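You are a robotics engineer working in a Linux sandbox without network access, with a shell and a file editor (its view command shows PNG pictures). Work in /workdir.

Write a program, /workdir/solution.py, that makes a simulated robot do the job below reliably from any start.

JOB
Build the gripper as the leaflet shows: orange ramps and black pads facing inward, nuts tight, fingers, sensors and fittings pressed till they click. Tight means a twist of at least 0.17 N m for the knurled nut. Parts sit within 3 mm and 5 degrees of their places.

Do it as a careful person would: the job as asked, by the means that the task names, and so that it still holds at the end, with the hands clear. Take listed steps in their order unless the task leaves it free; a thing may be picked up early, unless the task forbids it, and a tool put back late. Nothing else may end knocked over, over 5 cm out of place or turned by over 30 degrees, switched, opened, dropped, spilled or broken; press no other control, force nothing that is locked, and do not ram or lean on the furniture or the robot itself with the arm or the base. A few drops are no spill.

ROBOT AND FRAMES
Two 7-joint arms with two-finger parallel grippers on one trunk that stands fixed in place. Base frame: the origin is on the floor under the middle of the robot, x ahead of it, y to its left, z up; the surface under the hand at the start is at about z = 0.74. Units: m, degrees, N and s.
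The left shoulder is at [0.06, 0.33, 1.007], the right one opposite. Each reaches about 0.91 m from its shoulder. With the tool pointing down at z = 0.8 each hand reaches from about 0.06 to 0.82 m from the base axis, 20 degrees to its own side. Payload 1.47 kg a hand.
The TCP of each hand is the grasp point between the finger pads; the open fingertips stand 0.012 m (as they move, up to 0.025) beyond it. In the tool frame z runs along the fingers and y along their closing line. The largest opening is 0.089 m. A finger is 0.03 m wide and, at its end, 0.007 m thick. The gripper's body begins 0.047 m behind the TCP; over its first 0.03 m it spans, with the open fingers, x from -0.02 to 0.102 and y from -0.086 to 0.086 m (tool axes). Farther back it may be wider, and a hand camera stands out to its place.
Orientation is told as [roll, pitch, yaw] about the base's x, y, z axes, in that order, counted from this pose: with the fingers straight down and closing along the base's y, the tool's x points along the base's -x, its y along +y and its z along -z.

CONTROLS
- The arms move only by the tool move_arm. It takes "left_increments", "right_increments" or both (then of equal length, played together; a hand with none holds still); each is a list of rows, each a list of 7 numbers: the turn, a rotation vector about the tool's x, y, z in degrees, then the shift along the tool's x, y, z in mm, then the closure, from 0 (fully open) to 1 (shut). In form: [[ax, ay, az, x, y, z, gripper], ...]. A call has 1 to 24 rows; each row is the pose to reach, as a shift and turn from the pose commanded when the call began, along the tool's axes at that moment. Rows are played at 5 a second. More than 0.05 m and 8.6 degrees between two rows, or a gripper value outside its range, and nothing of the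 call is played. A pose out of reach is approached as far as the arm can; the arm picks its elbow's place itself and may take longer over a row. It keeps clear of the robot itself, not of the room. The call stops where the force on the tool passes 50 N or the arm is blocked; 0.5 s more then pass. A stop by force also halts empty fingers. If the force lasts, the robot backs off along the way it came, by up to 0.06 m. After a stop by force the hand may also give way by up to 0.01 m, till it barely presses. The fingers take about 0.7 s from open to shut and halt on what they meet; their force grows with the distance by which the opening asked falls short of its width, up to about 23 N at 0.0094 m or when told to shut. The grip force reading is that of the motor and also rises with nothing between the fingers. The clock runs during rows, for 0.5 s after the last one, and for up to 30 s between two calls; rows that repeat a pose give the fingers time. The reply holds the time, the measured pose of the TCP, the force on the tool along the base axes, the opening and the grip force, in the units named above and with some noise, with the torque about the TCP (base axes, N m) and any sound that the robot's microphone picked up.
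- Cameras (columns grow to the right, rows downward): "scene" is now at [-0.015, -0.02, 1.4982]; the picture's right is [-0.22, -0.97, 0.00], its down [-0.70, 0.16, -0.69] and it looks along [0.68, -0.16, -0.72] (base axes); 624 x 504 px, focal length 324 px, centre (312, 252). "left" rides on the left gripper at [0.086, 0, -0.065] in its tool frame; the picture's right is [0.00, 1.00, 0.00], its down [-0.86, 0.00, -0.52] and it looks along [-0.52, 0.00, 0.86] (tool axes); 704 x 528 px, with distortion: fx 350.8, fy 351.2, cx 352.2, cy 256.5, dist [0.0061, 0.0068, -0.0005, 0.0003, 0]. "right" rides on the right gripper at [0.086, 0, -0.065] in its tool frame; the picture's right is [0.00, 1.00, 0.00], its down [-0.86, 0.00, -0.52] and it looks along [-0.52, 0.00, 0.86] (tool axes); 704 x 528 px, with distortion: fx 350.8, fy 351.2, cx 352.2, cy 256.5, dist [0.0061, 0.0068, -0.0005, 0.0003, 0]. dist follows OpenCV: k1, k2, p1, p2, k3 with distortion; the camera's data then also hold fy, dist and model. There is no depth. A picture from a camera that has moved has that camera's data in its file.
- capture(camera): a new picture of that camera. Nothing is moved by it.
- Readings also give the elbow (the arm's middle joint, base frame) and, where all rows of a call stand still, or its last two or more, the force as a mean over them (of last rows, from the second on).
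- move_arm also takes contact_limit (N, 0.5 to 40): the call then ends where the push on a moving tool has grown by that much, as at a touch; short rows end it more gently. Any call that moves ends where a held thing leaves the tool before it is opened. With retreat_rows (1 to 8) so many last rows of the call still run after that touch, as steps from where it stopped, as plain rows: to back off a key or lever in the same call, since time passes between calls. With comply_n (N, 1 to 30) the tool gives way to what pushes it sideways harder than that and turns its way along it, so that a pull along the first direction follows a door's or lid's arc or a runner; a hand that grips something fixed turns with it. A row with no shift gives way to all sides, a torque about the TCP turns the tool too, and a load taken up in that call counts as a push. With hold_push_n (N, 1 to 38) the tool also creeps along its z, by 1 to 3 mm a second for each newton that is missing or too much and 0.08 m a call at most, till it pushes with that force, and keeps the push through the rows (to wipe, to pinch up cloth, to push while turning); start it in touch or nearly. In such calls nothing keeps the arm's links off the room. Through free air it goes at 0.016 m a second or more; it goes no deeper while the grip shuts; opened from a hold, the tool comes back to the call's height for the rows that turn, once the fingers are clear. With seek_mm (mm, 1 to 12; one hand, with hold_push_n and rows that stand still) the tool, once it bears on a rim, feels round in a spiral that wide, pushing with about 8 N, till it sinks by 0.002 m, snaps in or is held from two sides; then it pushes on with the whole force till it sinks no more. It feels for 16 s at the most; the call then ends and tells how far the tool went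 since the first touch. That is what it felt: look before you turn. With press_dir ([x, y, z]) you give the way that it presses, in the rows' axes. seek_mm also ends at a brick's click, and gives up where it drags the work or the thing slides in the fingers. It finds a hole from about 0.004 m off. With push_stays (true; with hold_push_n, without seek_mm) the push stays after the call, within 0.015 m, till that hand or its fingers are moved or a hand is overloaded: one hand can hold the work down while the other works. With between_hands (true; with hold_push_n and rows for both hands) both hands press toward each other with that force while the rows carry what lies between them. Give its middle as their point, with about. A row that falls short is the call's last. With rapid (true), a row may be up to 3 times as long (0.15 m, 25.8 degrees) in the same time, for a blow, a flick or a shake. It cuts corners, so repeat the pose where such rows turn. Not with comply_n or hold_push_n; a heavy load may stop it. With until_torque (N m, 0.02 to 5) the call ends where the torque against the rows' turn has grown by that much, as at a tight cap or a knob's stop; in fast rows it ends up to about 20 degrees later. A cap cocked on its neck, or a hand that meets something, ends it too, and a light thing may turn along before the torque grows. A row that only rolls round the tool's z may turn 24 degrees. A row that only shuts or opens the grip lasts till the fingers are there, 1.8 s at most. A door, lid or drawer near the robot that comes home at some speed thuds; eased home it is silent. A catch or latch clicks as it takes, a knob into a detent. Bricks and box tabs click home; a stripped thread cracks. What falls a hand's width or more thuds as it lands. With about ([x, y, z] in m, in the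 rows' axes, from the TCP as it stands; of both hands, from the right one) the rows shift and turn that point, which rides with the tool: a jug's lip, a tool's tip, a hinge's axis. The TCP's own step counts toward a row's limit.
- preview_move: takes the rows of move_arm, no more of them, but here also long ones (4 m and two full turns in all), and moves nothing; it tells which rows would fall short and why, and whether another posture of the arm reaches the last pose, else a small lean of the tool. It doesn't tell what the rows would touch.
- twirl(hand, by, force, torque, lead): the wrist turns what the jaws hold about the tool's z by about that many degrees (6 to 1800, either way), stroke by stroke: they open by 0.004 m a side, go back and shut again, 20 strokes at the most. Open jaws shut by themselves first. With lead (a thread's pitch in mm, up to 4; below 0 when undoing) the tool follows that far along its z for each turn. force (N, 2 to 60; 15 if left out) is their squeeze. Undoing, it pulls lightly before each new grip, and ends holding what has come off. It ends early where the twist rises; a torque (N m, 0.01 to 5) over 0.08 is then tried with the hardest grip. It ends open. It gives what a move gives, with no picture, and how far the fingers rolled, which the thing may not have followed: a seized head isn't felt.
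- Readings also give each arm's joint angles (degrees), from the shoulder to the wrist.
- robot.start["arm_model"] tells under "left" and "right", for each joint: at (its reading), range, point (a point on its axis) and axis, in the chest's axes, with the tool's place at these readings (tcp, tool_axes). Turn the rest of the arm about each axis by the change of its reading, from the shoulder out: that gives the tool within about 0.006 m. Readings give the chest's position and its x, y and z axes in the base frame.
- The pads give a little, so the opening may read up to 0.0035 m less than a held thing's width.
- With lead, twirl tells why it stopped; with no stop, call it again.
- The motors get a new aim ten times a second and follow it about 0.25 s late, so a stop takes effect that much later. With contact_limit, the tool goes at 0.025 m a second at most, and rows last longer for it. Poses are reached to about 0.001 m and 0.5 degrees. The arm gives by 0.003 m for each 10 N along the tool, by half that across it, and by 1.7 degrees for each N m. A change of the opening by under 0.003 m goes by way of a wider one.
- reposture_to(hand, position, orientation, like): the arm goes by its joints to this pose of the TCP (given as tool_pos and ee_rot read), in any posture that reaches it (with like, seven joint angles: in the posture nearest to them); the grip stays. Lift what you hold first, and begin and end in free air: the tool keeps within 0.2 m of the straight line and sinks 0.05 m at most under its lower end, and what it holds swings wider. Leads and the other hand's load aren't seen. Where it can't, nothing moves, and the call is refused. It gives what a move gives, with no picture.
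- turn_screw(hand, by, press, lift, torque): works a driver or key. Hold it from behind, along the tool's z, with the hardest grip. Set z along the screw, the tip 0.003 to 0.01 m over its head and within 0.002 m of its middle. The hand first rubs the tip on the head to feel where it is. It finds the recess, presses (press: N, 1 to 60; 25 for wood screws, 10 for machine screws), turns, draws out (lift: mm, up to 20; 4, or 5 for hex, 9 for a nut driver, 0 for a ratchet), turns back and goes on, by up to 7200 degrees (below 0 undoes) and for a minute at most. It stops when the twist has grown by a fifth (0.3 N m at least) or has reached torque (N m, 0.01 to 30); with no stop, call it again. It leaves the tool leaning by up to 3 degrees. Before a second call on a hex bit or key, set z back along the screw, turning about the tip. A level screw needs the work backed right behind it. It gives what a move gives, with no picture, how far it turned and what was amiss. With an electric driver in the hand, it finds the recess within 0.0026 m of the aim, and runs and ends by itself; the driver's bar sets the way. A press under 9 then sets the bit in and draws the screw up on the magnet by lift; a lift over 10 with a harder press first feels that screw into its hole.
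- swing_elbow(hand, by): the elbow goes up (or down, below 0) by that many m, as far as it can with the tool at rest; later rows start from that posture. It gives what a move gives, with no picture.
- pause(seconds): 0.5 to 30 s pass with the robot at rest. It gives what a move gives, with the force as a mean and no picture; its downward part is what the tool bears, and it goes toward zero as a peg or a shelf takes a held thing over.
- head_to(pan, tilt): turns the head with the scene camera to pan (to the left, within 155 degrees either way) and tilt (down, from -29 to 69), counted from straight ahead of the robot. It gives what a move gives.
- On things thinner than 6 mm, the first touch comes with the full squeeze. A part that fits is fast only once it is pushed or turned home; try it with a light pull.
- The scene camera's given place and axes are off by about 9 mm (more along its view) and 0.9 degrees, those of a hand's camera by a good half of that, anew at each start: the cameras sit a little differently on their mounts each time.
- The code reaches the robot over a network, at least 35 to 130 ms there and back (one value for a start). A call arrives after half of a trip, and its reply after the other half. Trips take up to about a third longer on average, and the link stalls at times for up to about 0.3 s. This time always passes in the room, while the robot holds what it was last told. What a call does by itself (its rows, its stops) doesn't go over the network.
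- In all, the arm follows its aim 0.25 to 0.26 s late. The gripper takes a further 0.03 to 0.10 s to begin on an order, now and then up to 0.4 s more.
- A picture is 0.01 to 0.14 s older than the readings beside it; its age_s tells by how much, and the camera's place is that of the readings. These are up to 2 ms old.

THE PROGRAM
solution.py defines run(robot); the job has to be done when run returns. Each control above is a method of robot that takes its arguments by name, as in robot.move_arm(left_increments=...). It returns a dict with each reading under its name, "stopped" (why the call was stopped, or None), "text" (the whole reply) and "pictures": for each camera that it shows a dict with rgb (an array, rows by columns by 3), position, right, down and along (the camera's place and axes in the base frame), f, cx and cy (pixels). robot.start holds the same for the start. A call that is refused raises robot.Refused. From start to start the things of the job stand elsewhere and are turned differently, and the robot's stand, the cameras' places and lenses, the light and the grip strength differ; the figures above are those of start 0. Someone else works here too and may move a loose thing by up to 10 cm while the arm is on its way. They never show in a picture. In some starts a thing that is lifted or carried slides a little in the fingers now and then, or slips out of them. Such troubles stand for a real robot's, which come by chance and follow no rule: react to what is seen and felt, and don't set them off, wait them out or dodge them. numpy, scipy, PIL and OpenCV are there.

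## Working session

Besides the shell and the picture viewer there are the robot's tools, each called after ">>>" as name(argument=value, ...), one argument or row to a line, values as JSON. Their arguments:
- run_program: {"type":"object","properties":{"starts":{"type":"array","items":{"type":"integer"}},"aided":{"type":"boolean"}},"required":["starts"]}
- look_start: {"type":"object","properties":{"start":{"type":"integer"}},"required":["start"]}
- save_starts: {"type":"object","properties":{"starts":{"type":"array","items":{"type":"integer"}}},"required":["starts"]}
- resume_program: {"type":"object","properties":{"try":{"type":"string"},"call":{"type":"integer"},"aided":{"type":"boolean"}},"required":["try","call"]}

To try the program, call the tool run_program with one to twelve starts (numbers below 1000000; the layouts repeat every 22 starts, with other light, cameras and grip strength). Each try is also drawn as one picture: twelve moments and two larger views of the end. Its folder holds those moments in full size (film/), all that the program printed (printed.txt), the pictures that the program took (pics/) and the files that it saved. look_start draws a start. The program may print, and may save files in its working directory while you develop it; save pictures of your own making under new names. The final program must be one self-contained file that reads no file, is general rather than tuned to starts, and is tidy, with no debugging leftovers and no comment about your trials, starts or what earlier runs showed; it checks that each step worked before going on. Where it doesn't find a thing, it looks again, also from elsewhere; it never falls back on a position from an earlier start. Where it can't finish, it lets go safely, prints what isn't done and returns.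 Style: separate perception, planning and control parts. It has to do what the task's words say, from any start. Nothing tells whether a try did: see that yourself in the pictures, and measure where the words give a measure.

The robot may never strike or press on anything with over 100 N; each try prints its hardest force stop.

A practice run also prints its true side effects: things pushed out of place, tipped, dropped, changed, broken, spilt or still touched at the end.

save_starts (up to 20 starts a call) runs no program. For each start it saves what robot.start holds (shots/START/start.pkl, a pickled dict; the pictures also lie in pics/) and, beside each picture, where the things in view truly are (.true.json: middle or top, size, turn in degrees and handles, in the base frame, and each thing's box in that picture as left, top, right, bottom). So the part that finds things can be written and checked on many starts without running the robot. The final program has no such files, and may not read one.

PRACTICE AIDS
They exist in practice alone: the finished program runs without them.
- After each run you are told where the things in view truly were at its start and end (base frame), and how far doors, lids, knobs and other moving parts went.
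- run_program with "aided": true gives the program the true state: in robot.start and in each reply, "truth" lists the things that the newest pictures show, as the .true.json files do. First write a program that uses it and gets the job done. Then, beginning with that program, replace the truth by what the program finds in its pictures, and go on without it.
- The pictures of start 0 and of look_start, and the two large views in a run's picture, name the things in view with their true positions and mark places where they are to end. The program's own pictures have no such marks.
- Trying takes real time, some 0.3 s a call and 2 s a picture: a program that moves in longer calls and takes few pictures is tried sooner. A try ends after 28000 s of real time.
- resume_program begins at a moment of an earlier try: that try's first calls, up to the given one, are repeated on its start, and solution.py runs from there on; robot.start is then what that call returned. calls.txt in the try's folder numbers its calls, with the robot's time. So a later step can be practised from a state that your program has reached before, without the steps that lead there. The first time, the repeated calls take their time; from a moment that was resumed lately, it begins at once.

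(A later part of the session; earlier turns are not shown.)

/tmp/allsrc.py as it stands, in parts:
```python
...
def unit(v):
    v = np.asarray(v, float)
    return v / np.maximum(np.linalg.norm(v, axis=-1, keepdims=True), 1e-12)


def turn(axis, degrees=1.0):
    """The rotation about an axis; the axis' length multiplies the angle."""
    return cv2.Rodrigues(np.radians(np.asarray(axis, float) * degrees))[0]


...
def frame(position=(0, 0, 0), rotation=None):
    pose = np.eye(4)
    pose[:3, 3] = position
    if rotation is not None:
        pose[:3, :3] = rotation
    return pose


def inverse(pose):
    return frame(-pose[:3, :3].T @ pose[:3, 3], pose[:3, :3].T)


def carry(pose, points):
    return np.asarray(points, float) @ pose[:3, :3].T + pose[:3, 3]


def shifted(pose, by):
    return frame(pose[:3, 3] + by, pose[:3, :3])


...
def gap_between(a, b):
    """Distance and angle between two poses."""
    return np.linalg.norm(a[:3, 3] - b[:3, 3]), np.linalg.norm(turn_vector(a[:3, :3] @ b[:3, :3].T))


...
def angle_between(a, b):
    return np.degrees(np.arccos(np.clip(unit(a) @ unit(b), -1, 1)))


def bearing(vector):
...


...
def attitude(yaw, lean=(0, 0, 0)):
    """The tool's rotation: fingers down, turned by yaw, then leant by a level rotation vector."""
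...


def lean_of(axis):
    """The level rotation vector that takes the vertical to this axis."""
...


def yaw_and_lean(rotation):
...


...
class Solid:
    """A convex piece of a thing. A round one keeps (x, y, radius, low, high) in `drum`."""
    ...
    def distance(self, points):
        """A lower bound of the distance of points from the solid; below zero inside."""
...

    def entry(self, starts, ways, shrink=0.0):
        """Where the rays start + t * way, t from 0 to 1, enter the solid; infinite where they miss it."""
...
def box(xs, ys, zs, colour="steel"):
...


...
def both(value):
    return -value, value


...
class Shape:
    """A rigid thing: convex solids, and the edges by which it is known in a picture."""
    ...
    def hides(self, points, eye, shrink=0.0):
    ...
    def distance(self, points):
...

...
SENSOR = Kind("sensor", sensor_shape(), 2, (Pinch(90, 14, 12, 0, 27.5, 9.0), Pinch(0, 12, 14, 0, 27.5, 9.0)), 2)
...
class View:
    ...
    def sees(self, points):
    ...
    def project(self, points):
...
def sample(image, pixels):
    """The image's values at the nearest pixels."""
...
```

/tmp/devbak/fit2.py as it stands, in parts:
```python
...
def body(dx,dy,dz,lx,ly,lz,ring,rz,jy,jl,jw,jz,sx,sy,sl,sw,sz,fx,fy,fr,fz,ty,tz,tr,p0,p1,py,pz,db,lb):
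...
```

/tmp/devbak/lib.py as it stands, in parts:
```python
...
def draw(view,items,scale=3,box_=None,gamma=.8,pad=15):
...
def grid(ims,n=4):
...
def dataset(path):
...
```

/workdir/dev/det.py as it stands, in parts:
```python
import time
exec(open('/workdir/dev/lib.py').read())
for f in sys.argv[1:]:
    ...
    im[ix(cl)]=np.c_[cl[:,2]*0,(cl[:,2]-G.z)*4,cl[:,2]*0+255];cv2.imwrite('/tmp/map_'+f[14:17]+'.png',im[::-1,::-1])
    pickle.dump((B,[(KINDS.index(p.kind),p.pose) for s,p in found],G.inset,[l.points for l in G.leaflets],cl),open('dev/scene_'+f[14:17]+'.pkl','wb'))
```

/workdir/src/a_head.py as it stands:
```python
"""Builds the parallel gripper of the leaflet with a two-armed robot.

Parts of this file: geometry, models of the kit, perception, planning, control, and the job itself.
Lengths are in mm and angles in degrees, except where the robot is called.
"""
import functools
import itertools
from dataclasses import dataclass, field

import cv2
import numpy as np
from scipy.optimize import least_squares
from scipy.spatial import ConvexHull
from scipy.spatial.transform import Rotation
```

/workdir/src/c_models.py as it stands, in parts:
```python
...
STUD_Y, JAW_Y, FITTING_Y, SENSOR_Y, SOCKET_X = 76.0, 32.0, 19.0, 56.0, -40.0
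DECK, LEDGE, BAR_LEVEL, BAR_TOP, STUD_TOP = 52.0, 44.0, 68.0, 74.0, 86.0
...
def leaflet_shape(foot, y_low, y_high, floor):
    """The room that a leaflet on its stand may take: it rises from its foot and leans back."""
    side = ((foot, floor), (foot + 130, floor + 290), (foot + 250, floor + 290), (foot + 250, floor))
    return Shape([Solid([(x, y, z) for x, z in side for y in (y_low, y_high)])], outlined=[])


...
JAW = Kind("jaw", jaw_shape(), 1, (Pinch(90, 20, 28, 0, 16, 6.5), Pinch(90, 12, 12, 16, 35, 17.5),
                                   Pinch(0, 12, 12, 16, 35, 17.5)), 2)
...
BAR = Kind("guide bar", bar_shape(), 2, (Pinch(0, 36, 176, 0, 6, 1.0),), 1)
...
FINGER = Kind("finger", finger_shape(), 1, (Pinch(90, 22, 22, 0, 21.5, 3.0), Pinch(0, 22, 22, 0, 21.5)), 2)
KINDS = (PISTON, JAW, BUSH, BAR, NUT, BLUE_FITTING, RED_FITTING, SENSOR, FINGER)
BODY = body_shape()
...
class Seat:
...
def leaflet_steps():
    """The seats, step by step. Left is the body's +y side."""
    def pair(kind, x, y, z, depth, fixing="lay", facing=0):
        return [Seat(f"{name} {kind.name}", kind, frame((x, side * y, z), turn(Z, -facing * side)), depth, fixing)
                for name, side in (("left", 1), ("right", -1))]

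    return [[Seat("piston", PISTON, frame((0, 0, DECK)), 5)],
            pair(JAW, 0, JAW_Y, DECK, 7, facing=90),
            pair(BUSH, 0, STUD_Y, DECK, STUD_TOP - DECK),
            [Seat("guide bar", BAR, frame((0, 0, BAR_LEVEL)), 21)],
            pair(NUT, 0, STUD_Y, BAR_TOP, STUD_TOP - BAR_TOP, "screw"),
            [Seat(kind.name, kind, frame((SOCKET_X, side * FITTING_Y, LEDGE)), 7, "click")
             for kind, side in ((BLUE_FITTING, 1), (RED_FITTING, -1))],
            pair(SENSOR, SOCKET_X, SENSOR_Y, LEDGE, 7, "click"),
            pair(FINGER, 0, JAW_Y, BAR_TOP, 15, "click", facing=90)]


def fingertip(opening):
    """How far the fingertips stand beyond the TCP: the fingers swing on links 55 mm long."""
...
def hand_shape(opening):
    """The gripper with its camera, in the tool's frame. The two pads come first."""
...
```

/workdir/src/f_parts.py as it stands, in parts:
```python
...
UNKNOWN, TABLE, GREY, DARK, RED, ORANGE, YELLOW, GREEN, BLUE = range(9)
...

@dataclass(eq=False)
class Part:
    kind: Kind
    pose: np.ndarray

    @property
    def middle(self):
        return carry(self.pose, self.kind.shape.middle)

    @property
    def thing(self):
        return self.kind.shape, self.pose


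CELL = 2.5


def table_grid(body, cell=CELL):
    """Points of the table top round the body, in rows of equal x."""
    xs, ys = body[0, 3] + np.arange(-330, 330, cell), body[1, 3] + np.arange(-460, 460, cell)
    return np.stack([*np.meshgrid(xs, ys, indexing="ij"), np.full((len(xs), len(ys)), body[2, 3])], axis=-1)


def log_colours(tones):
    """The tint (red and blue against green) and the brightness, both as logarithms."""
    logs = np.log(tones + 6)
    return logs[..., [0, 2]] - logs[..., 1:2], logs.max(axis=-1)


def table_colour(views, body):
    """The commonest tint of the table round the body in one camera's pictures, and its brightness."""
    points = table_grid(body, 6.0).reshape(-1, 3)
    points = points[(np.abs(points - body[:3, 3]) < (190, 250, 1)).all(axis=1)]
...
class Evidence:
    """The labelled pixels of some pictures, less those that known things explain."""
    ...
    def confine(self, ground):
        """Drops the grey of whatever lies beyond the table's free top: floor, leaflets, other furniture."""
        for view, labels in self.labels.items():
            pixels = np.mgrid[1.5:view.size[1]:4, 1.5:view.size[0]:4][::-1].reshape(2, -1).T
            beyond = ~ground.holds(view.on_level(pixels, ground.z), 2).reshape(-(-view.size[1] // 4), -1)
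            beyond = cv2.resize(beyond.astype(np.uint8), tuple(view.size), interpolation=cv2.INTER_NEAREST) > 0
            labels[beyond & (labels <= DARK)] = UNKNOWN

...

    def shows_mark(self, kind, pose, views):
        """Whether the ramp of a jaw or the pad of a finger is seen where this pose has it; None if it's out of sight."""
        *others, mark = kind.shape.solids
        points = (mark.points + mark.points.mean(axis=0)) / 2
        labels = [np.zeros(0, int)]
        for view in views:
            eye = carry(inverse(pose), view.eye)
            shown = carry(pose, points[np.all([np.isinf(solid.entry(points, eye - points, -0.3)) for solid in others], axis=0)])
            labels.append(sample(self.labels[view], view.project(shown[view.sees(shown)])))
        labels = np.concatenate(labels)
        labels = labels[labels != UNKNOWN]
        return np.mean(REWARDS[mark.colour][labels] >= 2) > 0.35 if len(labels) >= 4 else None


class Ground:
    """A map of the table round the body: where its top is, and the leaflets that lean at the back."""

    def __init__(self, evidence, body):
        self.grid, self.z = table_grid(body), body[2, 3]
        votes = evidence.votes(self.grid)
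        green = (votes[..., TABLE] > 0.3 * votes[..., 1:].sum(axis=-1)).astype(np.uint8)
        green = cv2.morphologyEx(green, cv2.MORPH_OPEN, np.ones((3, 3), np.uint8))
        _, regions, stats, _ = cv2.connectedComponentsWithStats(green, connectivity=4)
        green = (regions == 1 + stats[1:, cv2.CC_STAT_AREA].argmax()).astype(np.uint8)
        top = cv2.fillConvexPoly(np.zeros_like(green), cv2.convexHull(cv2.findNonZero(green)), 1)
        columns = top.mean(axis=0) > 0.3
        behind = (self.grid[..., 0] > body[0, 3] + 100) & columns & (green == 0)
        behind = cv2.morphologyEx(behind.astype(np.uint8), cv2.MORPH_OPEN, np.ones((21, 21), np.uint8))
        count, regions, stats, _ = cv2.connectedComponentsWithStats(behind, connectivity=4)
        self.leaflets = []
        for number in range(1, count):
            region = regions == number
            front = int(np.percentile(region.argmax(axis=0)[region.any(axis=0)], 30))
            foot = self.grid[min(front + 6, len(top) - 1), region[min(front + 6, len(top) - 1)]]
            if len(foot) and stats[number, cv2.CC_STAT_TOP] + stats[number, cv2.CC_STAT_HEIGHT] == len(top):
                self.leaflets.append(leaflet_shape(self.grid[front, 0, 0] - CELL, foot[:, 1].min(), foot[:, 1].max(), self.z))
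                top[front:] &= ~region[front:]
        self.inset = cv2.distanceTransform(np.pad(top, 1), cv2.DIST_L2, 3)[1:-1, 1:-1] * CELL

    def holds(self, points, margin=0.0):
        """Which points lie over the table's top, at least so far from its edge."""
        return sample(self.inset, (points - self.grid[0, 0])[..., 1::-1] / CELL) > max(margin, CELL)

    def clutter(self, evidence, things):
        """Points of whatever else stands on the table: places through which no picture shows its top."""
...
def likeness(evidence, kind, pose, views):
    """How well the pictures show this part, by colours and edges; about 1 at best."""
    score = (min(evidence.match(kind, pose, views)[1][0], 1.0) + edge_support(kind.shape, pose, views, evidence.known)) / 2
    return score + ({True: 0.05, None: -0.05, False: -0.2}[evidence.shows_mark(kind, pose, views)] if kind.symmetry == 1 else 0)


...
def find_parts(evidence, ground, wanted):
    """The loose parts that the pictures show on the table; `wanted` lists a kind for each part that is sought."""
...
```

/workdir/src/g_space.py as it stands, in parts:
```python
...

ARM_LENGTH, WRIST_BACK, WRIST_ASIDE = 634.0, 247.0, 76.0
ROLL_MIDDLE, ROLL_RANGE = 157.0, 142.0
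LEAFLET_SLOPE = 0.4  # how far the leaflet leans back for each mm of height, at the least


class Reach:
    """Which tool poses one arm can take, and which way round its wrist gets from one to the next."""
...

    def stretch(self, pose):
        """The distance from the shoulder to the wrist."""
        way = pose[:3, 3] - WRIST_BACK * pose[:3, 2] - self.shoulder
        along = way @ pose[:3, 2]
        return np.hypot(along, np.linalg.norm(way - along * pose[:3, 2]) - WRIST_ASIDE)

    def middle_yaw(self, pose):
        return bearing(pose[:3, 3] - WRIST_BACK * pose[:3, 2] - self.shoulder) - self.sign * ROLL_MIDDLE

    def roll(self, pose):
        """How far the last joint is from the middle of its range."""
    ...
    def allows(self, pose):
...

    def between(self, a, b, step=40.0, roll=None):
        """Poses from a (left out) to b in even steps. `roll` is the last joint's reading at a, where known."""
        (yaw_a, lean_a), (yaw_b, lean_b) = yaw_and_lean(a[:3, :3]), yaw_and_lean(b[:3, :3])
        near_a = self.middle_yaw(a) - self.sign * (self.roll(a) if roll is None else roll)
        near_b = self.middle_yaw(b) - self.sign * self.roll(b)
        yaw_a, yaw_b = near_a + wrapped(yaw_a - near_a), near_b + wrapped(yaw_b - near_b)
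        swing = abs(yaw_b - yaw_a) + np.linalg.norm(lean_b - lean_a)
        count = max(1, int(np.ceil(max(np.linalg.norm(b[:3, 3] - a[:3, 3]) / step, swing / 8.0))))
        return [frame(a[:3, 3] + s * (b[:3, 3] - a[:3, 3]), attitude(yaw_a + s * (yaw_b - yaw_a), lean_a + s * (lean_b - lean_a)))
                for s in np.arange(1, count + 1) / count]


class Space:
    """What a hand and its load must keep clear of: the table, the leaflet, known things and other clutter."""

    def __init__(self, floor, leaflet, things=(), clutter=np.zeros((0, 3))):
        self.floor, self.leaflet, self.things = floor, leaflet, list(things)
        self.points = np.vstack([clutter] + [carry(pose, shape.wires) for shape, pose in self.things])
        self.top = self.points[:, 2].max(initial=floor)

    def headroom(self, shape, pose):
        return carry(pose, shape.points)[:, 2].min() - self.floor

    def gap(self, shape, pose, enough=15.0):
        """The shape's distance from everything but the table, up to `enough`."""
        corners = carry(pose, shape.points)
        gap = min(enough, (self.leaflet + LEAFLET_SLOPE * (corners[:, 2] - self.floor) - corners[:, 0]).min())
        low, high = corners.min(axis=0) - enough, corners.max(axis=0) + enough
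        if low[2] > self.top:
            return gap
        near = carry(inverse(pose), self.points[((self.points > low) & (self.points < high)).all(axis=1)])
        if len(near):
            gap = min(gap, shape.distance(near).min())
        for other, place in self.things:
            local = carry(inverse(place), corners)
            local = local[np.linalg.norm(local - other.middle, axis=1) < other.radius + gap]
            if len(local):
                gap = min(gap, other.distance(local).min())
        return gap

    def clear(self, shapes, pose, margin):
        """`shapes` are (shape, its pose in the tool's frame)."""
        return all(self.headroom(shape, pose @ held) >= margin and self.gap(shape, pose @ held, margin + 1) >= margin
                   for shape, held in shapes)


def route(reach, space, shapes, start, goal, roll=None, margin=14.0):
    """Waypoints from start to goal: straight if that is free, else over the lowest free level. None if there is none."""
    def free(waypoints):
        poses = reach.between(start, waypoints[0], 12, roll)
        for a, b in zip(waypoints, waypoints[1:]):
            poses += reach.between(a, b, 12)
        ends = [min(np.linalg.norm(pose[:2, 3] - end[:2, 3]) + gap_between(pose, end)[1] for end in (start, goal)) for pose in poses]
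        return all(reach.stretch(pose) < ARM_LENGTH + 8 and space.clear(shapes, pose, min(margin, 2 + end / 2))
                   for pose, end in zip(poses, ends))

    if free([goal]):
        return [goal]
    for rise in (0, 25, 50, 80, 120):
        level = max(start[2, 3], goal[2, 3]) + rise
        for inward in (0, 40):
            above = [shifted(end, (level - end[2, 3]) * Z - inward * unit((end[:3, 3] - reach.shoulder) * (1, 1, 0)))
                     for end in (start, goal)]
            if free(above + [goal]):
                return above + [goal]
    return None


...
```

View /tmp/o.png

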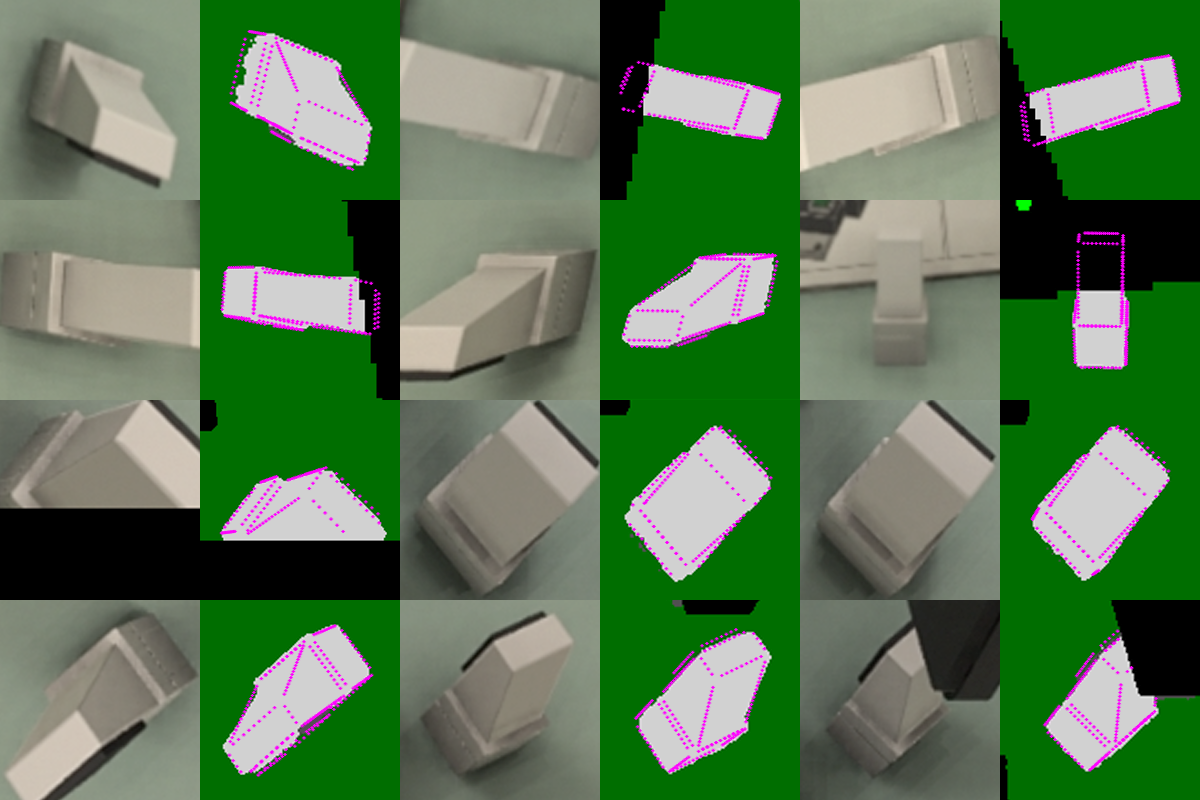

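```bash
cd /workdir; python - <<'E'
s=open('src/f_parts.py').read()
a=s.index('    def shows_mark');b=s.index('class Ground')
s=s[:a]+'''    def shows_ramp(self, pose, views):
        """Whether the orange ramp is seen where a jaw at this pose has it; None if that place is out of sight."""
        *others, ramp = JAW.shape.solids
        points = (ramp.points + ramp.points.mean(axis=0)) / 2
        labels = [np.zeros(0, int)]
        for view in views:
            eye = carry(inverse(pose), view.eye)
            shown = carry(pose, points[np.all([np.isinf(solid.entry(points, eye - points, -0.3)) for solid in others], axis=0)])
            labels.append(sample(self.labels[view], view.project(shown[view.sees(shown)])))
        labels = np.concatenate(labels)
        labels = labels[labels != UNKNOWN]
        return np.isin(labels, (ORANGE, RED)).mean() > 0.35 if len(labels) >= 4 else None


'''+s[b:]
s=s.replace("[evidence.shows_mark(kind, pose, views)] if kind.symmetry == 1 else 0)","[evidence.shows_ramp(pose, views)] if kind is JAW else 0)")
s=s.replace("        columns = top.mean(axis=0) > 0.3\n","        self.bare, columns = green > 0, top.mean(axis=0) > 0.3\n")
s=s.replace('''    def holds(self, points, margin=0.0):
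        """Which points lie over the table's top, at least so far from its edge."""
        return sample(self.inset, (points - self.grid[0, 0])[..., 1::-1] / CELL) > max(margin, CELL)
''','''    def cells(self, points):
        """The column and row of the map at each point."""
        return (points - self.grid[0, 0])[..., 1::-1] / CELL

    def holds(self, points, margin=0.0):
        """Which points lie over the table's top, at least so far from its edge."""
        return sample(self.inset, self.cells(points)) > max(margin, CELL)
''')
s+='''

@dataclass(eq=False)
class Bench:
    """What is known of the workplace."""
    body: np.ndarray
    ground: Ground = None
    clutter: np.ndarray = field(default_factory=lambda: np.zeros((0, 3)))
    loose: list = field(default_factory=list)
    filled: list = field(default_factory=list)

    @property
    def assembly(self):
        return [(BODY, self.body)] + [(seat.kind.shape, self.body @ seat.pose) for seat in self.filled]

    def things(self, without=None):
        return self.assembly + [part.thing for part in self.loose if part is not without]

    def unfitted(self):
        """A kind for each part that isn't in its seat yet."""
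        return [kind for kind in KINDS for _ in range(kind.count - sum(seat.kind is kind for seat in self.filled))]

    def map(self, views):
        """Finds the table, the loose parts and the clutter anew."""
        for mount in {view.mount for view in views}:
            mount.table_tint, mount.table_brightness = table_colour([view for view in views if view.mount is mount], self.body)
        evidence = Evidence(views, self.assembly)
        self.ground = Ground(evidence, self.body)
        evidence.confine(self.ground)
        self.loose = find_parts(evidence, self.ground, self.unfitted())
        self.clutter = self.ground.clutter(evidence, evidence.known)
'''
open('src/f_parts.py','w').write(s)

s=open('src/g_space.py').read()
s=s.replace("ARM_LENGTH, WRIST_BACK, WRIST_ASIDE = 634.0,","ARM_LENGTH, WRIST_BACK, WRIST_ASIDE = 638.0,")
s=s.replace("LEAFLET_SLOPE = 0.4  # how far the leaflet leans back for each mm of height, at the least\n","WRIST = Shape([box(both(50), both(50), both(50))], outlined=[])\n")
a=s.index('    def stretch');b=s.index('    def middle_yaw')
s=s[:a]+'''    def wrist(self, pose):
        """Where the wrist's bending joint is: behind the hand, and off its axis toward the shoulder."""
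        behind, axis = pose[:3, 3] - WRIST_BACK * pose[:3, 2], pose[:3, 2]
        return behind + WRIST_ASIDE * unit(np.cross(axis, np.cross(self.shoulder - behind, axis)))

    def stretch(self, pose):
        return np.linalg.norm(self.wrist(pose) - self.shoulder)

'''+s[b:]
s=s.replace('''    def between(self, a, b''','''    def strain(self, pose):
        """A cost that grows toward the ends of the arm's range."""
        return (self.roll(pose) / 90) ** 2 + max(0.0, self.stretch(pose) - 590) / 25

    def between(self, a, b''')
a=s.index('class Space');b=s.index('def route')
s=s[:a]+'''class Space:
    """What a hand and its load must keep clear of: the table, the leaflets, known things and other clutter."""

    def __init__(self, floor, leaflets=(), things=(), clutter=np.zeros((0, 3))):
        self.floor, self.leaflets, self.things = floor, leaflets, list(things)
        self.points = np.vstack([clutter] + [carry(pose, shape.wires) for shape, pose in self.things])
        self.top = self.points[:, 2].max(initial=floor)

    @classmethod
    def on(cls, bench, without=None):
        return cls(bench.ground.z, bench.ground.leaflets, bench.things(without), bench.clutter)

    def headroom(self, shape, pose):
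        return carry(pose, shape.points)[:, 2].min() - self.floor

    def gap(self, shape, pose, enough=15.0):
        """The shape's distance from everything but the table, up to `enough`."""
        corners = carry(pose, shape.points)
        gap = min([enough] + [leaflet.distance(corners).min() for leaflet in self.leaflets])
        low = corners[corners[:, 2] < self.top + enough]
        if not len(low):
            return gap
        bounds = corners.min(axis=0) - enough, corners.max(axis=0) + enough
        near = carry(inverse(pose), self.points[((self.points > bounds[0]) & (self.points < bounds[1])).all(axis=1)])
        if len(near):
            gap = min(gap, shape.distance(near).min())
        for other, place in self.things:
            close = low[np.linalg.norm(low - carry(place, other.middle), axis=1) < other.radius + gap]
            if len(close):
                gap = min(gap, other.distance(carry(inverse(place), close)).min())
        return gap

    def clear(self, shapes, pose, margin):
        """`shapes` are (shape, its pose in the tool's frame)."""
        return all(self.headroom(shape, pose @ held) >= margin and self.gap(shape, pose @ held, margin + 1) >= margin
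                   for shape, held in shapes)

    def admits(self, reach, pose):
        """Whether the arm can take this pose with its wrist free."""
        return reach.allows(pose) and self.clear([(WRIST, np.eye(4))], frame(reach.wrist(pose)), 10)


'''+s[b:]
open('src/g_space.py','w').write(s)
s=open('src/c_models.py').read()
s=s.replace("pair(FINGER, 0, JAW_Y, BAR_TOP, 15,","pair(FINGER, 0, JAW_Y, BAR_TOP + 1.2, 14,")
s=s.replace("for y in (y_low, y_high)])]","for y in (y_low - 25, y_high + 25)])]")
open('src/c_models.py','w').write(s)
E
cat > src/h_plan.py <<'E'


# ======================================================================================================================
# Planning: grips and moves
# ======================================================================================================================

HOVER, OVER_SEAT, OVER_TABLE = 65.0, 14.0, 35.0
TOLERANCES = ((10, 4.0), (7, 2.0), (5, 0.8))  # how much wider than a part the fingers open, and the least gap round them


@dataclass(eq=False)
class Grip:
    width: float
    tool: np.ndarray  # the tool's pose in the part's frame
    cost: float


@dataclass(eq=False)
class Move:
    """One arm takes a part to its seat or, without a seat, to a better place on the table."""
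    reach: Reach
    part: Part
    grip: Grip
    opening: float
    way: np.ndarray  # the hand comes in against this direction and leaves along it
    cost: float
    goal: np.ndarray = None  # the part's pose in the end
    seat: Seat = None

    @property
    def grasp(self):
        return self.part.pose @ self.grip.tool

    @property
    def rise(self):
        """How far above the goal the part arrives."""
        return self.seat.depth + OVER_SEAT if self.seat else OVER_TABLE


def fitting_grips(kind):
    """Grips from straight above that leave the fingers clear of the part's seat."""
    for rank, pinch in enumerate(kind.pinches):
        yaws = range(0, 360, 15) if pinch.axis is None else (pinch.axis - 90, pinch.axis + 90)
        for yaw, offset in itertools.product(yaws, (0, -22, 22) if kind is BAR else (0,)) if pinch.tips else ():
            place = offset * attitude(yaw)[:, 0] + (pinch.tips + fingertip(pinch.width)) * Z
            yield Grip(pinch.width, frame(place, attitude(yaw)), rank + abs(offset) / 20)


def closing_lines(part, pinch):
    """Pairs of the pinched faces' normal and a line to close along, in the base frame."""
    axis = part.pose[:3, 2]
    if pinch.axis is not None:
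        normals = [part.pose[:3, :3] @ turn(Z, pinch.axis + half) @ X for half in (0, 180)]
    elif abs(axis[2]) > 0.9:
        normals = [part.pose[:3, :3] @ turn(Z, yaw) @ X for yaw in range(0, 360, 15)]
    else:
        normals = [side * unit(np.cross(Z, axis)) for side in (-1, 1)]
    return [(normal, unit(normal * (1, 1, share))) for normal in normals if abs(normal[2]) < 0.65
            for share in ((1,) if abs(normal[2]) < 0.15 else (0.3, 0, 0.6))]


def landing(part, line):
    """How a part is best set down, with its middle over the origin: upright if it can be, else a quarter turn nearer to it."""
    rotation, axis = part.pose[:3, :3], part.pose[:3, 2]
    if axis[2] < -0.7:
        rotation = turn(line, 90) @ rotation
    elif part.kind is not BAR or axis[2] > 0.98:
        rotation = turn(lean_of(axis), -1) @ rotation
    middle = rotation @ part.kind.shape.middle
    return frame((-middle[0], -middle[1], -(part.kind.shape.points @ rotation[2]).min()), rotation)


def deepest_grip(part, pinch, normal, rotation, offset, floor):
    """The grip with this rotation of the tool that reaches farthest over the part; None if it gets too little hold."""
    axis, line, along = part.pose[:3, 2], rotation[:, 1], rotation[:, 2]
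    heights, sideways = np.arange(pinch.low + 0.5, pinch.high), np.arange(-pinch.breadth / 2, pinch.breadth / 2 + 0.1, 2.0)
    face = (heights[:, None, None] * axis + sideways[:, None] * np.cross(axis, normal)).reshape(-1, 3) + part.pose[:3, 3]
    faces = [face + side * pinch.width / 2 * normal for side in (-1, 1)]
    width = pinch.width * abs(normal @ line) + (pinch.high - pinch.low) * abs(axis @ line)
    hand, tip = hand_shape(round(width + 2)), fingertip(width)
    level = frame(face.mean(axis=0) + offset * rotation[:, 0] - tip * along, rotation)
    landed = shifted(landing(part, line), floor * Z) @ inverse(part.pose) @ level
    spare = np.where(hand.points[:, 2] > tip - 12, 1.2, 7.0)
    deepest = min([12.0] + [(carry(pose, hand.points)[:, 2] - floor - spare).min() / max(-pose[2, 2], 0.1) for pose in (level, landed)])
    for depth in np.arange(deepest, -9, -3.0):
        into = inverse(shifted(level, depth * along))
        covered = min(np.sum((np.abs(points[:, 0]) < 14) & (points[:, 2] < tip)) for points in (carry(into, f) for f in faces))
        if covered < (24 if pinch.breadth else 6):
            return None
        if hand.distance(carry(into @ part.pose, part.kind.shape.wires)).min() > 0.2:
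            leaning = sum(angle_between(pose[:3, 2], -Z) for pose in (level, landed))
            return Grip(width, inverse(into @ part.pose), leaning / 40 + abs(offset) / max(10, pinch.breadth / 4) + 1 - covered / len(face))
    return None


def carrying_grips(part, floor):
    """Grips, leaning as need be, by which a part can be taken up as it lies and set down on the table; the best first."""
    grips = []
    pitches, offsets = ((0, -15, 15), (0, -22, 22, -45, 45, -65, 65)) if part.kind is BAR else (range(-60, 61, 10), (0, -7, 7))
    for pinch in part.kind.pinches:
        for (normal, line), pitch, offset in itertools.product(closing_lines(part, pinch), pitches, offsets):
            along = turn(line, pitch) @ unit(line * line[2] - Z)
            grips.append(deepest_grip(part, pinch, normal, np.c_[np.cross(line, along), line, along], offset, floor))
    return sorted(filter(None, grips), key=lambda grip: grip.cost)


class Planner:
    """Chooses the next move toward filling a seat."""

    def __init__(self, bench, reaches):
        self.bench, self.reaches, self.failures = bench, reaches, []

    def avoid(self, reach, pose):
        """Notes a tool pose at which something went wrong."""
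        self.failures.append((reach, pose))

    def strain(self, reach, pose):
        gaps = [gap_between(pose, failed) for other, failed in self.failures if other is reach]
        return reach.strain(pose) + 4 * sum(distance < 8 and angle < 25 for distance, angle in gaps)

    def next_move(self, seat):
        parts = [part for part in self.bench.loose if part.kind is seat.kind]
        for tolerance in TOLERANCES:
            fittings = filter(None, (self.fitting(part, seat, tolerance) for part in parts))
            stagings = filter(None, (self.staging(part, seat, tolerance) for part in parts))
            move = min(fittings, key=lambda move: move.cost, default=None) or next(stagings, None)
            if move:
                return move
        neighbours = [other for other in self.bench.loose if other not in parts and
                      any(other.kind.shape.distance(carry(inverse(other.pose), part.middle)) < 50 for part in parts)]
        return next(filter(None, (self.staging(other, None, tolerance) for tolerance in TOLERANCES for other in neighbours)), None)

    def pickups(self, space, part, grip, tolerance):
        """The moves, as yet without a goal, by which an arm can take the part by this grip."""
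        (play, margin), grasp = tolerance, part.pose @ grip.tool
        reaches = [reach for reach in self.reaches if space.admits(reach, grasp)]
        wide, tight = hand_shape(round(grip.width + play)), hand_shape(round(grip.width))
        if not reaches or space.headroom(wide, grasp) < 0.5:
            return []
        gap = min(space.gap(hand, grasp, 10) for hand in (wide, tight))
        if gap < margin:
            return []
        touching = space.gap(part.kind.shape, part.pose)
        away = unit((part.middle - space.points[np.linalg.norm(space.points - part.middle, axis=1).argmin()]) * (1, 1, 0))
        for way in unit([Z, -grasp[:3, 2], Z + 0.2 * away, Z + 0.6 * away, 0.3 * Z + away]):
            if all(space.gap(wide, shifted(grasp, far * way), margin) >= margin and
                   space.gap(part.kind.shape, shifted(part.pose, far * way)) >= min(margin, touching - 0.5 + far / 12)
                   for far in np.linspace(5, HOVER, 9)):
                return [Move(reach, part, grip, grip.width + play, way, grip.cost + (10 - gap) / 3 + self.strain(reach, grasp))
                        for reach in reaches if reach.allows(shifted(grasp, HOVER * way))]
        return []

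    def arrival_cost(self, space, move, margin):
        """What it costs to set the part at the move's goal and let go; infinite if that can't be done."""
        pose, hand = move.goal @ move.grip.tool, hand_shape(round(move.opening))
        if not (space.admits(move.reach, pose) and move.reach.allows(shifted(pose, move.rise * Z))):
            return np.inf
        gap = min(space.gap(hand, shifted(pose, height * Z), 8) for height in (0, 12, 25, 40))
        twirling = move.seat is not None and move.seat.fixing == "screw"
        return np.inf if gap < margin else (8 - gap) / 4 + self.strain(move.reach, pose) * (4 if twirling else 1)

    def fitting(self, part, seat, tolerance):
        """The best move that takes the part straight to the seat; None if there is none."""
        if part.pose[2, 2] < 0.98:
            return None
        space, place, symmetry = Space.on(self.bench, part), self.bench.body @ seat.pose, part.kind.symmetry
        goals = [place @ frame(rotation=turn(Z, yaw)) for yaw in range(0, 360, 360 // symmetry if symmetry else 15)]
        pickups = [move for grip in fitting_grips(part.kind) for move in self.pickups(space, part, grip, tolerance)]
        if not symmetry:
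            pickups = [move for reach in self.reaches
                       for move in sorted((move for move in pickups if move.reach is reach), key=lambda move: move.cost)[:1]]
        moves = [replace(pickup, goal=goal, seat=seat) for pickup in pickups for goal in goals]
        for move in moves:
            move.cost += self.arrival_cost(space, move, 0.5) + np.linalg.norm(part.middle - place[:3, 3]) / 200
        return min((move for move in moves if np.isfinite(move.cost)), key=lambda move: move.cost, default=None)

    def free_spots(self, space, part):
        """Roomy places on the table, the handiest first."""
        ground = self.bench.ground
        free = (ground.bare & (ground.inset > 15)).astype(np.uint8)
        columns, rows = np.clip(np.rint(ground.cells(space.points)), 0, np.array(free.shape[::-1]) - 1).astype(int).T
        free[rows, columns] = 0
        room, spots = cv2.distanceTransform(free, cv2.DIST_L2, 3)[::4, ::4] * CELL, ground.grid[::4, ::4]
        farther = np.max([np.linalg.norm(spots - reach.shoulder, axis=-1) for reach in self.reaches], axis=0)
        cost = 3 * np.maximum(60 - room, 0) + 0.5 * np.maximum(farther - 620, 0) + 0.1 * np.linalg.norm(spots - part.middle, axis=-1)
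        chosen = []
        for spot in spots[room > 24][cost[room > 24].argsort()]:
            if len(chosen) < 40 and all(np.linalg.norm(spot - other) > 25 for other in chosen):
                chosen.append(spot)
        return chosen

    def staging(self, part, seat, tolerance):
        """A move to a free place on the table from which the part can go on to the seat; None if there is none."""
        space, ground, shape = Space.on(self.bench, part), self.bench.ground, part.kind.shape
        pickups = (move for grip in carrying_grips(part, ground.z) for move in self.pickups(space, part, grip, tolerance))
        pickups = sorted(itertools.islice(pickups, 40), key=lambda move: move.cost)[:5]
        for pickup, spot in itertools.product(pickups, self.free_spots(space, part) if pickups else ()):
            landed, moves = landing(part, pickup.grasp[:3, 1]), []
            for goal in (frame(spot, turn(Z, yaw)) @ landed for yaw in range(0, 360, 15)):
                outline_ = carry(goal, shape.wires)
                if (ground.holds(outline_, 20) & sample(ground.bare, ground.cells(outline_))).all() and space.gap(shape, goal) >= 12:
                    move = replace(pickup, goal=goal)
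                    moves.append(replace(move, cost=self.arrival_cost(space, move, 5)))
            for move in sorted((move for move in moves if np.isfinite(move.cost)), key=lambda move: move.cost)[:2]:
                if seat is None or move.goal[2, 2] < 0.5 or self.goes_on(move, seat):
                    return move
        return None

    def goes_on(self, move, seat):
        """Whether the part can be fitted from where this move leaves it."""
        staged = Part(move.part.kind, settled(move.part.kind, move.goal, self.bench.ground.z))
        bench = replace(self.bench, loose=[staged if part is move.part else part for part in self.bench.loose])
        return Planner(bench, self.reaches).fitting(staged, seat, TOLERANCES[0]) is not None


def settled(kind, pose, floor):
    """The pose in which a part comes to rest when it is let go on the table."""
    rest = max(kind.rests, key=lambda rest: rest[2, :3] @ pose[2, :3])
    rotation = turn(lean_of(pose[:3, :3] @ rest[2, :3]), -1) @ pose[:3, :3] if kind.symmetry or pose[2, 2] > 0.7 else pose[:3, :3]
    middle = carry(pose, kind.shape.middle) - rotation @ kind.shape.middle
    return frame((*middle[:2], floor - (kind.shape.points @ rotation[2]).min()), rotation)
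E
sed -i 's/from dataclasses import dataclass, field/from dataclasses import dataclass, field, replace/' src/a_head.py
cat > dev/mk_bench.py <<'E'
import time
exec(open('/workdir/dev/lib.py').read())
for f in sys.argv[1:]:
    views,B=dataset(f);b=Bench(B);t=time.time();b.map(views)
    print(f,len(b.loose),len(b.clutter),round(time.time()-t))
    pickle.dump((B,[(KINDS.index(p.kind),p.pose) for p in b.loose],{k:v for k,v in vars(b.ground).items() if k!='leaflets'},[l.points for l in b.ground.leaflets],b.clutter),open('dev/scene_'+f[14:17]+'.pkl','wb'))
E
cat >> dev/lib.py <<'E'
def load_bench(n):
    B,parts,g,lf,cl=pickle.load(open(f'/workdir/dev/scene_{n}.pkl','rb'))
    G=Ground.__new__(Ground);vars(G).update(g);G.leaflets=[Shape([Solid(p)],outlined=[]) for p in lf]
    return Bench(B,G,cl,[Part(KINDS[k],p) for k,p in parts])
REACHES=[Reach('left',(60,330,1007)),Reach('right',(60,-330,1007))]
E
cat > dev/plan.py <<'E'
import time
exec(open('/workdir/dev/lib.py').read())
def tell(m,b):
    y,l=yaw_and_lean(m.grasp[:3,:3]);g=m.goal@m.grip.tool
    return f"{'LR'[m.reach.sign>0]} {m.part.kind.name[:6]}{(m.part.middle-b.body[:3,3])[:2].round().astype(int).tolist()} w{m.grip.width:.0f}+{m.opening-m.grip.width:.0f} lean{np.linalg.norm(l):.0f} st{m.reach.stretch(m.grasp):.0f}/{m.reach.stretch(shifted(g,m.rise*Z)):.0f} roll{m.reach.roll(m.grasp):.0f}/{m.reach.roll(g):.0f} c{m.cost:.1f}"+('' if m.way[2]>.999 else f' way{m.way}')+('' if m.seat else f' ->{(m.goal[:2,3]-b.body[:2,3]).round()} lean{angle_between(g[:3,2],-Z):.0f}')
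def simulate(b,verbose=False):
    P=Planner(b,REACHES);n=0
    for seat in sum(leaflet_steps(),[]):
        for i in range(4):
            t=time.time();m=P.next_move(seat)
            if m is None: print('  NO MOVE',seat.name,[(p.middle-b.body[:3,3]).round() for p in b.loose if p.kind is seat.kind],f'{time.time()-t:.0f}s');b.filled.append(seat);break
            sp=Space.on(b,m.part);h=[(hand_shape(round(m.grip.width)),np.eye(4)),(m.part.kind.shape,inverse(m.grip.tool))]
            r=route(m.reach,sp,h,shifted(m.grasp,HOVER*m.way),shifted(m.goal@m.grip.tool,m.rise*Z))
            if verbose or not m.seat or m.opening-m.grip.width<9 or r is None or m.way[2]<.999 or m.cost>11: print('  ',seat.name,':',tell(m,b),f'{time.time()-t:.0f}s','NO ROUTE' if r is None else '')
            n+=1
            if m.seat: b.loose.remove(m.part);b.filled.append(seat);break
            m.part.pose=settled(m.part.kind,m.goal,b.ground.z)
    return n
if __name__=='__main__':
  for n in sys.argv[1:]:
    b=load_bench(n);print(n,b.body[:2,3].round());t=time.time();print(' moves',simulate(b,os.environ.get('V')),f'{time.time()-t:.0f}s')
E
export OPENBLAS_NUM_THREADS=1; (python dev/mk_bench.py runs/012_start11*/log.pkl runs/012_start123/log.pkl > /tmp/a.txt 2>&1 & python dev/mk_bench.py runs/012_start12[467]/log.pkl runs/012_start13*/log.pkl > /tmp/b.txt 2>&1; wait); cat /tmp/a.txt /tmp/b.txt; V=1 timeout 500 python dev/plan.py 110
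```

```text
runs/012_start110/log.pkl 14 5484 8
runs/012_start111/log.pkl 14 4693 8
runs/012_start112/log.pkl 14 4731 10
runs/012_start113/log.pkl 14 4782 9
runs/012_start123/log.pkl 14 4512 8
runs/012_start124/log.pkl 14 5335 9
runs/012_start126/log.pkl 14 5663 10
runs/012_start127/log.pkl 14 5069 10
runs/012_start130/log.pkl 14 4558 8
runs/012_start131/log.pkl 14 4533 8
110 [630. -90.]
   piston : R piston[-82, 139] w22+10 lean0 st542/549 roll1/1 c2.4 0s 
   left jaw : R jaw[-29, -142] w12+10 lean0 st473/564 roll-96/-42 c4.2 0s 
   right jaw : R jaw[-144, 205] w12+10 lean0 st538/539 roll22/-47 c2.7 0s 
   left bush : R bush[-27, 116] w16+10 lean0 st573/586 roll-49/-23 c1.9 1s 
   right bush : R bush[74, -293] w16+10 lean0 st570/528 roll3/-36 c2.5 0s 
   guide bar : L guide [-177, 16] w36+10 lean18 st386/332 roll-19/2 c0.0 way[-0.47 -0.21  0.86] ->[-149.  151.] lean18 0s 
   guide bar : R guide [-150, 150] w36+10 lean0 st497/553 roll-54/-44 c1.7 0s 
   left nut : R nut[111, -139] w25+10 lean0 st612/586 roll-14/7 c3.1 0s 
   right nut : R nut[-78, 6] w25+10 lean10 st429/449 roll52/4 c0.0 ->[-150.  150.] lean10 4s 
   right nut : R nut[-150, 150] w25+10 lean0 st497/529 roll6/-6 c2.3 0s 
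   blue fitting : L blue f[-6, 228] w16+10 lean0 st520/594 roll-3/60 c2.8 0s 
   red fitting : R red fi[123, -66] w16+10 lean10 st596/456 roll6/4 c0.0 ->[-150.  150.] lean10 2s 
   red fitting : R red fi[-150, 150] w16+10 lean0 st497/504 roll6/46 c2.5 1s 
   left sensor : R sensor[153, 10] w14+10 lean30 st572/387 roll38/-8 c0.0 ->[-150.  150.] lean30 1s 
   left sensor : R sensor[-150, 150] w14+10 lean0 st497/537 roll-1/52 c2.6 0s 
   right sensor : R finger[-107, -75] w22+10 lean10 st379/458 roll-13/-4 c0.0 ->[-150.  151.] lean10 3s 
  NO MOVE right sensor [array([-37., -80.,  14.])] 2s
   left finger : R finger[-150, 150] w22+10 lean0 st498/567 roll-2/-42 c2.0 0s 
   right finger : R finger[145, 108] w22+10 lean40 st603/357 roll-23/-5 c0.0 ->[-150.  151.] lean40 1s 
   right finger : R finger[-150, 150] w22+10 lean0 st498/542 roll3/133 c4.2 0s 
 moves 19 18s
```

```bash
cd /workdir; cat > /tmp/t2.py <<'E'
exec(open('/workdir/dev/lib.py').read())
views,B=dataset(f'runs/012_start110/log.pkl');b=load_bench(110)
p=min((p for p in b.loose if p.kind is SENSOR),key=lambda p:p.middle[0]);print(p.middle-B[:3,3],bearing(p.pose[:,0]))
vs=sorted([v for v in views if v.sees(p.middle[None])[0] and not BODY.hides((p.middle-B[:3,3])[None],v.eye-B[:3,3])[0]],key=lambda v:np.linalg.norm(v.eye-p.middle))
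cv2.imwrite('/tmp/o.png',grid([cv2.resize(draw(v,[p.thing],400,pad=60,gamma=.6),(400,400)) for v in vs[:6]],3))
E
python /tmp/t2.py; export OPENBLAS_NUM_THREADS=1; (python dev/plan.py 111 112 113 123 > /tmp/a.txt 2>&1 & python dev/plan.py 124 126 127 130 131 > /tmp/b.txt 2>&1; wait); cat /tmp/a.txt /tmp/b.txt
```

```text
[-37.12 -80.44  14.  ] 163.0030399313361
111 [680.  10.]
   piston : L piston[-63, 73] w10+7 lean0 st527/472 roll32/0 c0.0 way[-0.09  0.95  0.29] ->[-110.  110.] lean0 8s 
   right jaw : L jaw[74, 116] w12+10 lean10 st602/435 roll25/-1 c0.0 ->[-112.  108.] lean10 1s 
   right bush : L bush[30, 129] w16+10 lean0 st602/477 roll-36/0 c0.0 ->[-110.  110.] lean0 2s 
   right nut : R nut[152, -196] w25+10 lean30 st589/394 roll18/-6 c0.0 ->[ -80. -120.] lean30 1s 
   right sensor : L sensor[-94, -22] w12+10 lean10 st501/418 roll17/6 c0.0 ->[-120.  110.] lean10 1s 
   left finger : L finger[138, -20] w22+10 lean30 st636/350 roll38/-2 c0.0 ->[-121.  111.] lean30 1s 
 moves 20 19s
112 [630. -90.]
   right jaw : R jaw[67, 45] w12+10 lean0 st619/539 roll30/-47 c4.1 way[ 0.2  -0.    0.98] 0s 
   right bush : L bush[144, 122] w16+10 lean30 st585/351 roll-4/1 c0.0 ->[-90. 160.] lean30 1s 
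   right sensor : R sensor[-75, -95] w12+10 lean10 st416/498 roll-37/7 c0.0 ->[-110.  170.] lean10 1s 
  NO MOVE right finger [array([189., 225.,  26.])] 0s
 moves 15 7s
113 [630.  10.]
   left bush : R bush[69, -188] w16+10 lean0 st581/382 roll6/4 c0.0 ->[-160. -140.] lean0 1s 
   right bush : R bush[101, -24] w16+10 lean20 st596/298 roll-16/-1 c0.0 ->[-160. -140.] lean20 2s 
   guide bar : L guide [-104, -6] w36+7 lean1 st490/588 roll-29/-38 c2.8 0s 
   left nut : R nut[-19, -102] w25+10 lean20 st493/292 roll-53/-1 c0.0 way[-0.12 -0.5   0.86] ->[-160. -140.] lean20 4s 
   right nut : R nut[94, -79] w25+10 lean10 st593/339 roll14/2 c0.0 ->[-160. -140.] lean10 2s 
   left sensor : L sensor[99, 18] w12+10 lean10 st622/501 roll-13/-4 c0.0 ->[-160. -140.] lean10 1s 
   right sensor : L sensor[-35, 136] w12+10 lean20 st417/458 roll-11/6 c0.0 ->[-160. -140.] lean20 1s 
   right finger : L finger[76, 74] w22+10 lean0 st623/549 roll-4/-7 c0.0 ->[-160. -141.] lean0 0s 
 moves 21 15s
123 [630. -40.]
   piston : R piston[129, 24] w22+10 lean20 st604/455 roll33/5 c0.0 ->[-130.  140.] lean20 2s 
   left jaw : R jaw[-82, -35] w12+10 lean0 st472/586 roll-90/52 c6.8 way[-0.2   0.    0.98] 0s 
   right jaw : L jaw[74, 27] w12+10 lean20 st570/341 roll46/-8 c0.0 ->[-132.  142.] lean20 1s 
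   right bush : R bush[-37, 102] w16+10 lean0 st586/547 roll-60/-7 c0.0 ->[-130.  140.] lean0 3s 
   right nut : R nut[38, -78] w25+5 lean20 st618/573 roll80/-44 c0.2 way[ 0.24 -0.24  0.94] ->[-130.  140.] lean20 8s 
   right finger : L finger[-75, -90] w22+10 lean40 st445/260 roll29/8 c0.0 ->[-141.  131.] lean40 1s 
 moves 19 20s
124 [680.  10.]
   right jaw : L jaw[-11, 112] w12+10 lean0 st566/418 roll-74/5 c0.0 ->[-162.  128.] lean0 1s 
   left bush : R bush[5, -193] w16+10 lean0 st566/416 roll6/-2 c0.0 ->[-160. -170.] lean0 2s 
   right bush : R bush[-82, -56] w16+10 lean20 st451/490 roll56/6 c0.0 ->[-160.  130.] lean20 4s 
   guide bar : L guide [-176, -23] w36+10 lean19 st467/364 roll-18/-123 c1.9 way[-0.33 -0.    0.94] ->[-120.  109.] lean19 0s 
   blue fitting : L blue f[151, 50] w16+10 lean40 st599/299 roll9/-9 c0.0 ->[-150.  120.] lean40 2s 
   left sensor : L sensor[59, 96] w14+10 lean40 st570/300 roll-48/-11 c0.0 ->[-150.  120.] lean40 1s 
   right sensor : L sensor[88, 62] w12+10 lean30 st626/317 roll-48/5 c0.0 ->[-150.  120.] lean30 1s 
 moves 21 15s
126 [630. -90.]
   right bush : L bush[79, 107] w16+10 lean10 st602/438 roll3/-8 c0.0 ->[-100.  130.] lean10 2s 
   guide bar : L guide [-176, 20] w36+5 lean19 st462/384 roll-14/-66 c0.5 ->[-89. 159.] lean19 1s 
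  NO MOVE blue fitting [array([214., 205.,  13.])] 2s
   right sensor : R sensor[142, -167] w12+10 lean20 st600/439 roll-44/8 c0.0 ->[-100.  130.] lean20 1s 
   right finger : R finger[-80, 59] w22+10 lean40 st347/369 roll9/-2 c0.0 ->[-101.  129.] lean40 1s 
 moves 17 9s
127 [680.  10.]
   right jaw : R jaw[96, -177] w12+10 lean20 st592/497 roll64/-2 c0.0 ->[-159.  123.] lean20 1s 
   left bush : R bush[-19, -162] w16+10 lean0 st551/576 roll-6/-7 c0.0 ->[-160.  120.] lean0 2s 
   guide bar : L guide [-154, -82] w36+10 lean11 st539/456 roll2/12 c0.0 way[-0.18 -0.08  0.98] ->[-129.  141.] lean11 0s 
   left nut : R nut[79, -47] w25+10 lean40 st636/428 roll-57/3 c0.0 ->[-160.  120.] lean40 2s 
   right nut : L nut[124, 195] w25+10 lean20 st593/346 roll17/-3 c0.0 ->[-160.  120.] lean20 1s 
  NO MOVE right sensor [array([39., 88., 14.])] 1s
   right finger : L finger[129, 2] w22+10 lean50 st626/267 roll-37/-5 c0.0 ->[-161.  121.] lean50 1s 
 moves 19 12s
130 [630.  10.]
   guide bar : R guide [-143, 43] w36+7 lean6 st475/597 roll-24/-36 c2.5 0s 
   blue fitting : R blue f[152, -81] w16+10 lean30 st584/258 roll-7/-3 c0.0 ->[-170. -140.] lean30 2s 
   right finger : L finger[-60, -101] w22+10 lean0 st582/543 roll-92/7 c0.0 ->[-170. -141.] lean0 1s 
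 moves 16 7s
131 [630. -40.]
   piston : L piston[-1, 106] w10+10 lean0 st549/444 roll-43/6 c0.0 ->[-110.  120.] lean0 4s 
   red fitting : L red fi[139, 66] w16+10 lean30 st586/332 roll-3/1 c0.0 ->[-110.  120.] lean30 2s 
   right sensor : L sensor[44, 120] w12+10 lean0 st587/450 roll100/-29 c0.1 ->[-110.  120.] lean0 1s 
   right finger : R finger[63, -87] w22+10 lean40 st544/386 roll-59/4 c0.0 ->[-111.  109.] lean40 1s 
 moves 18 13s
```

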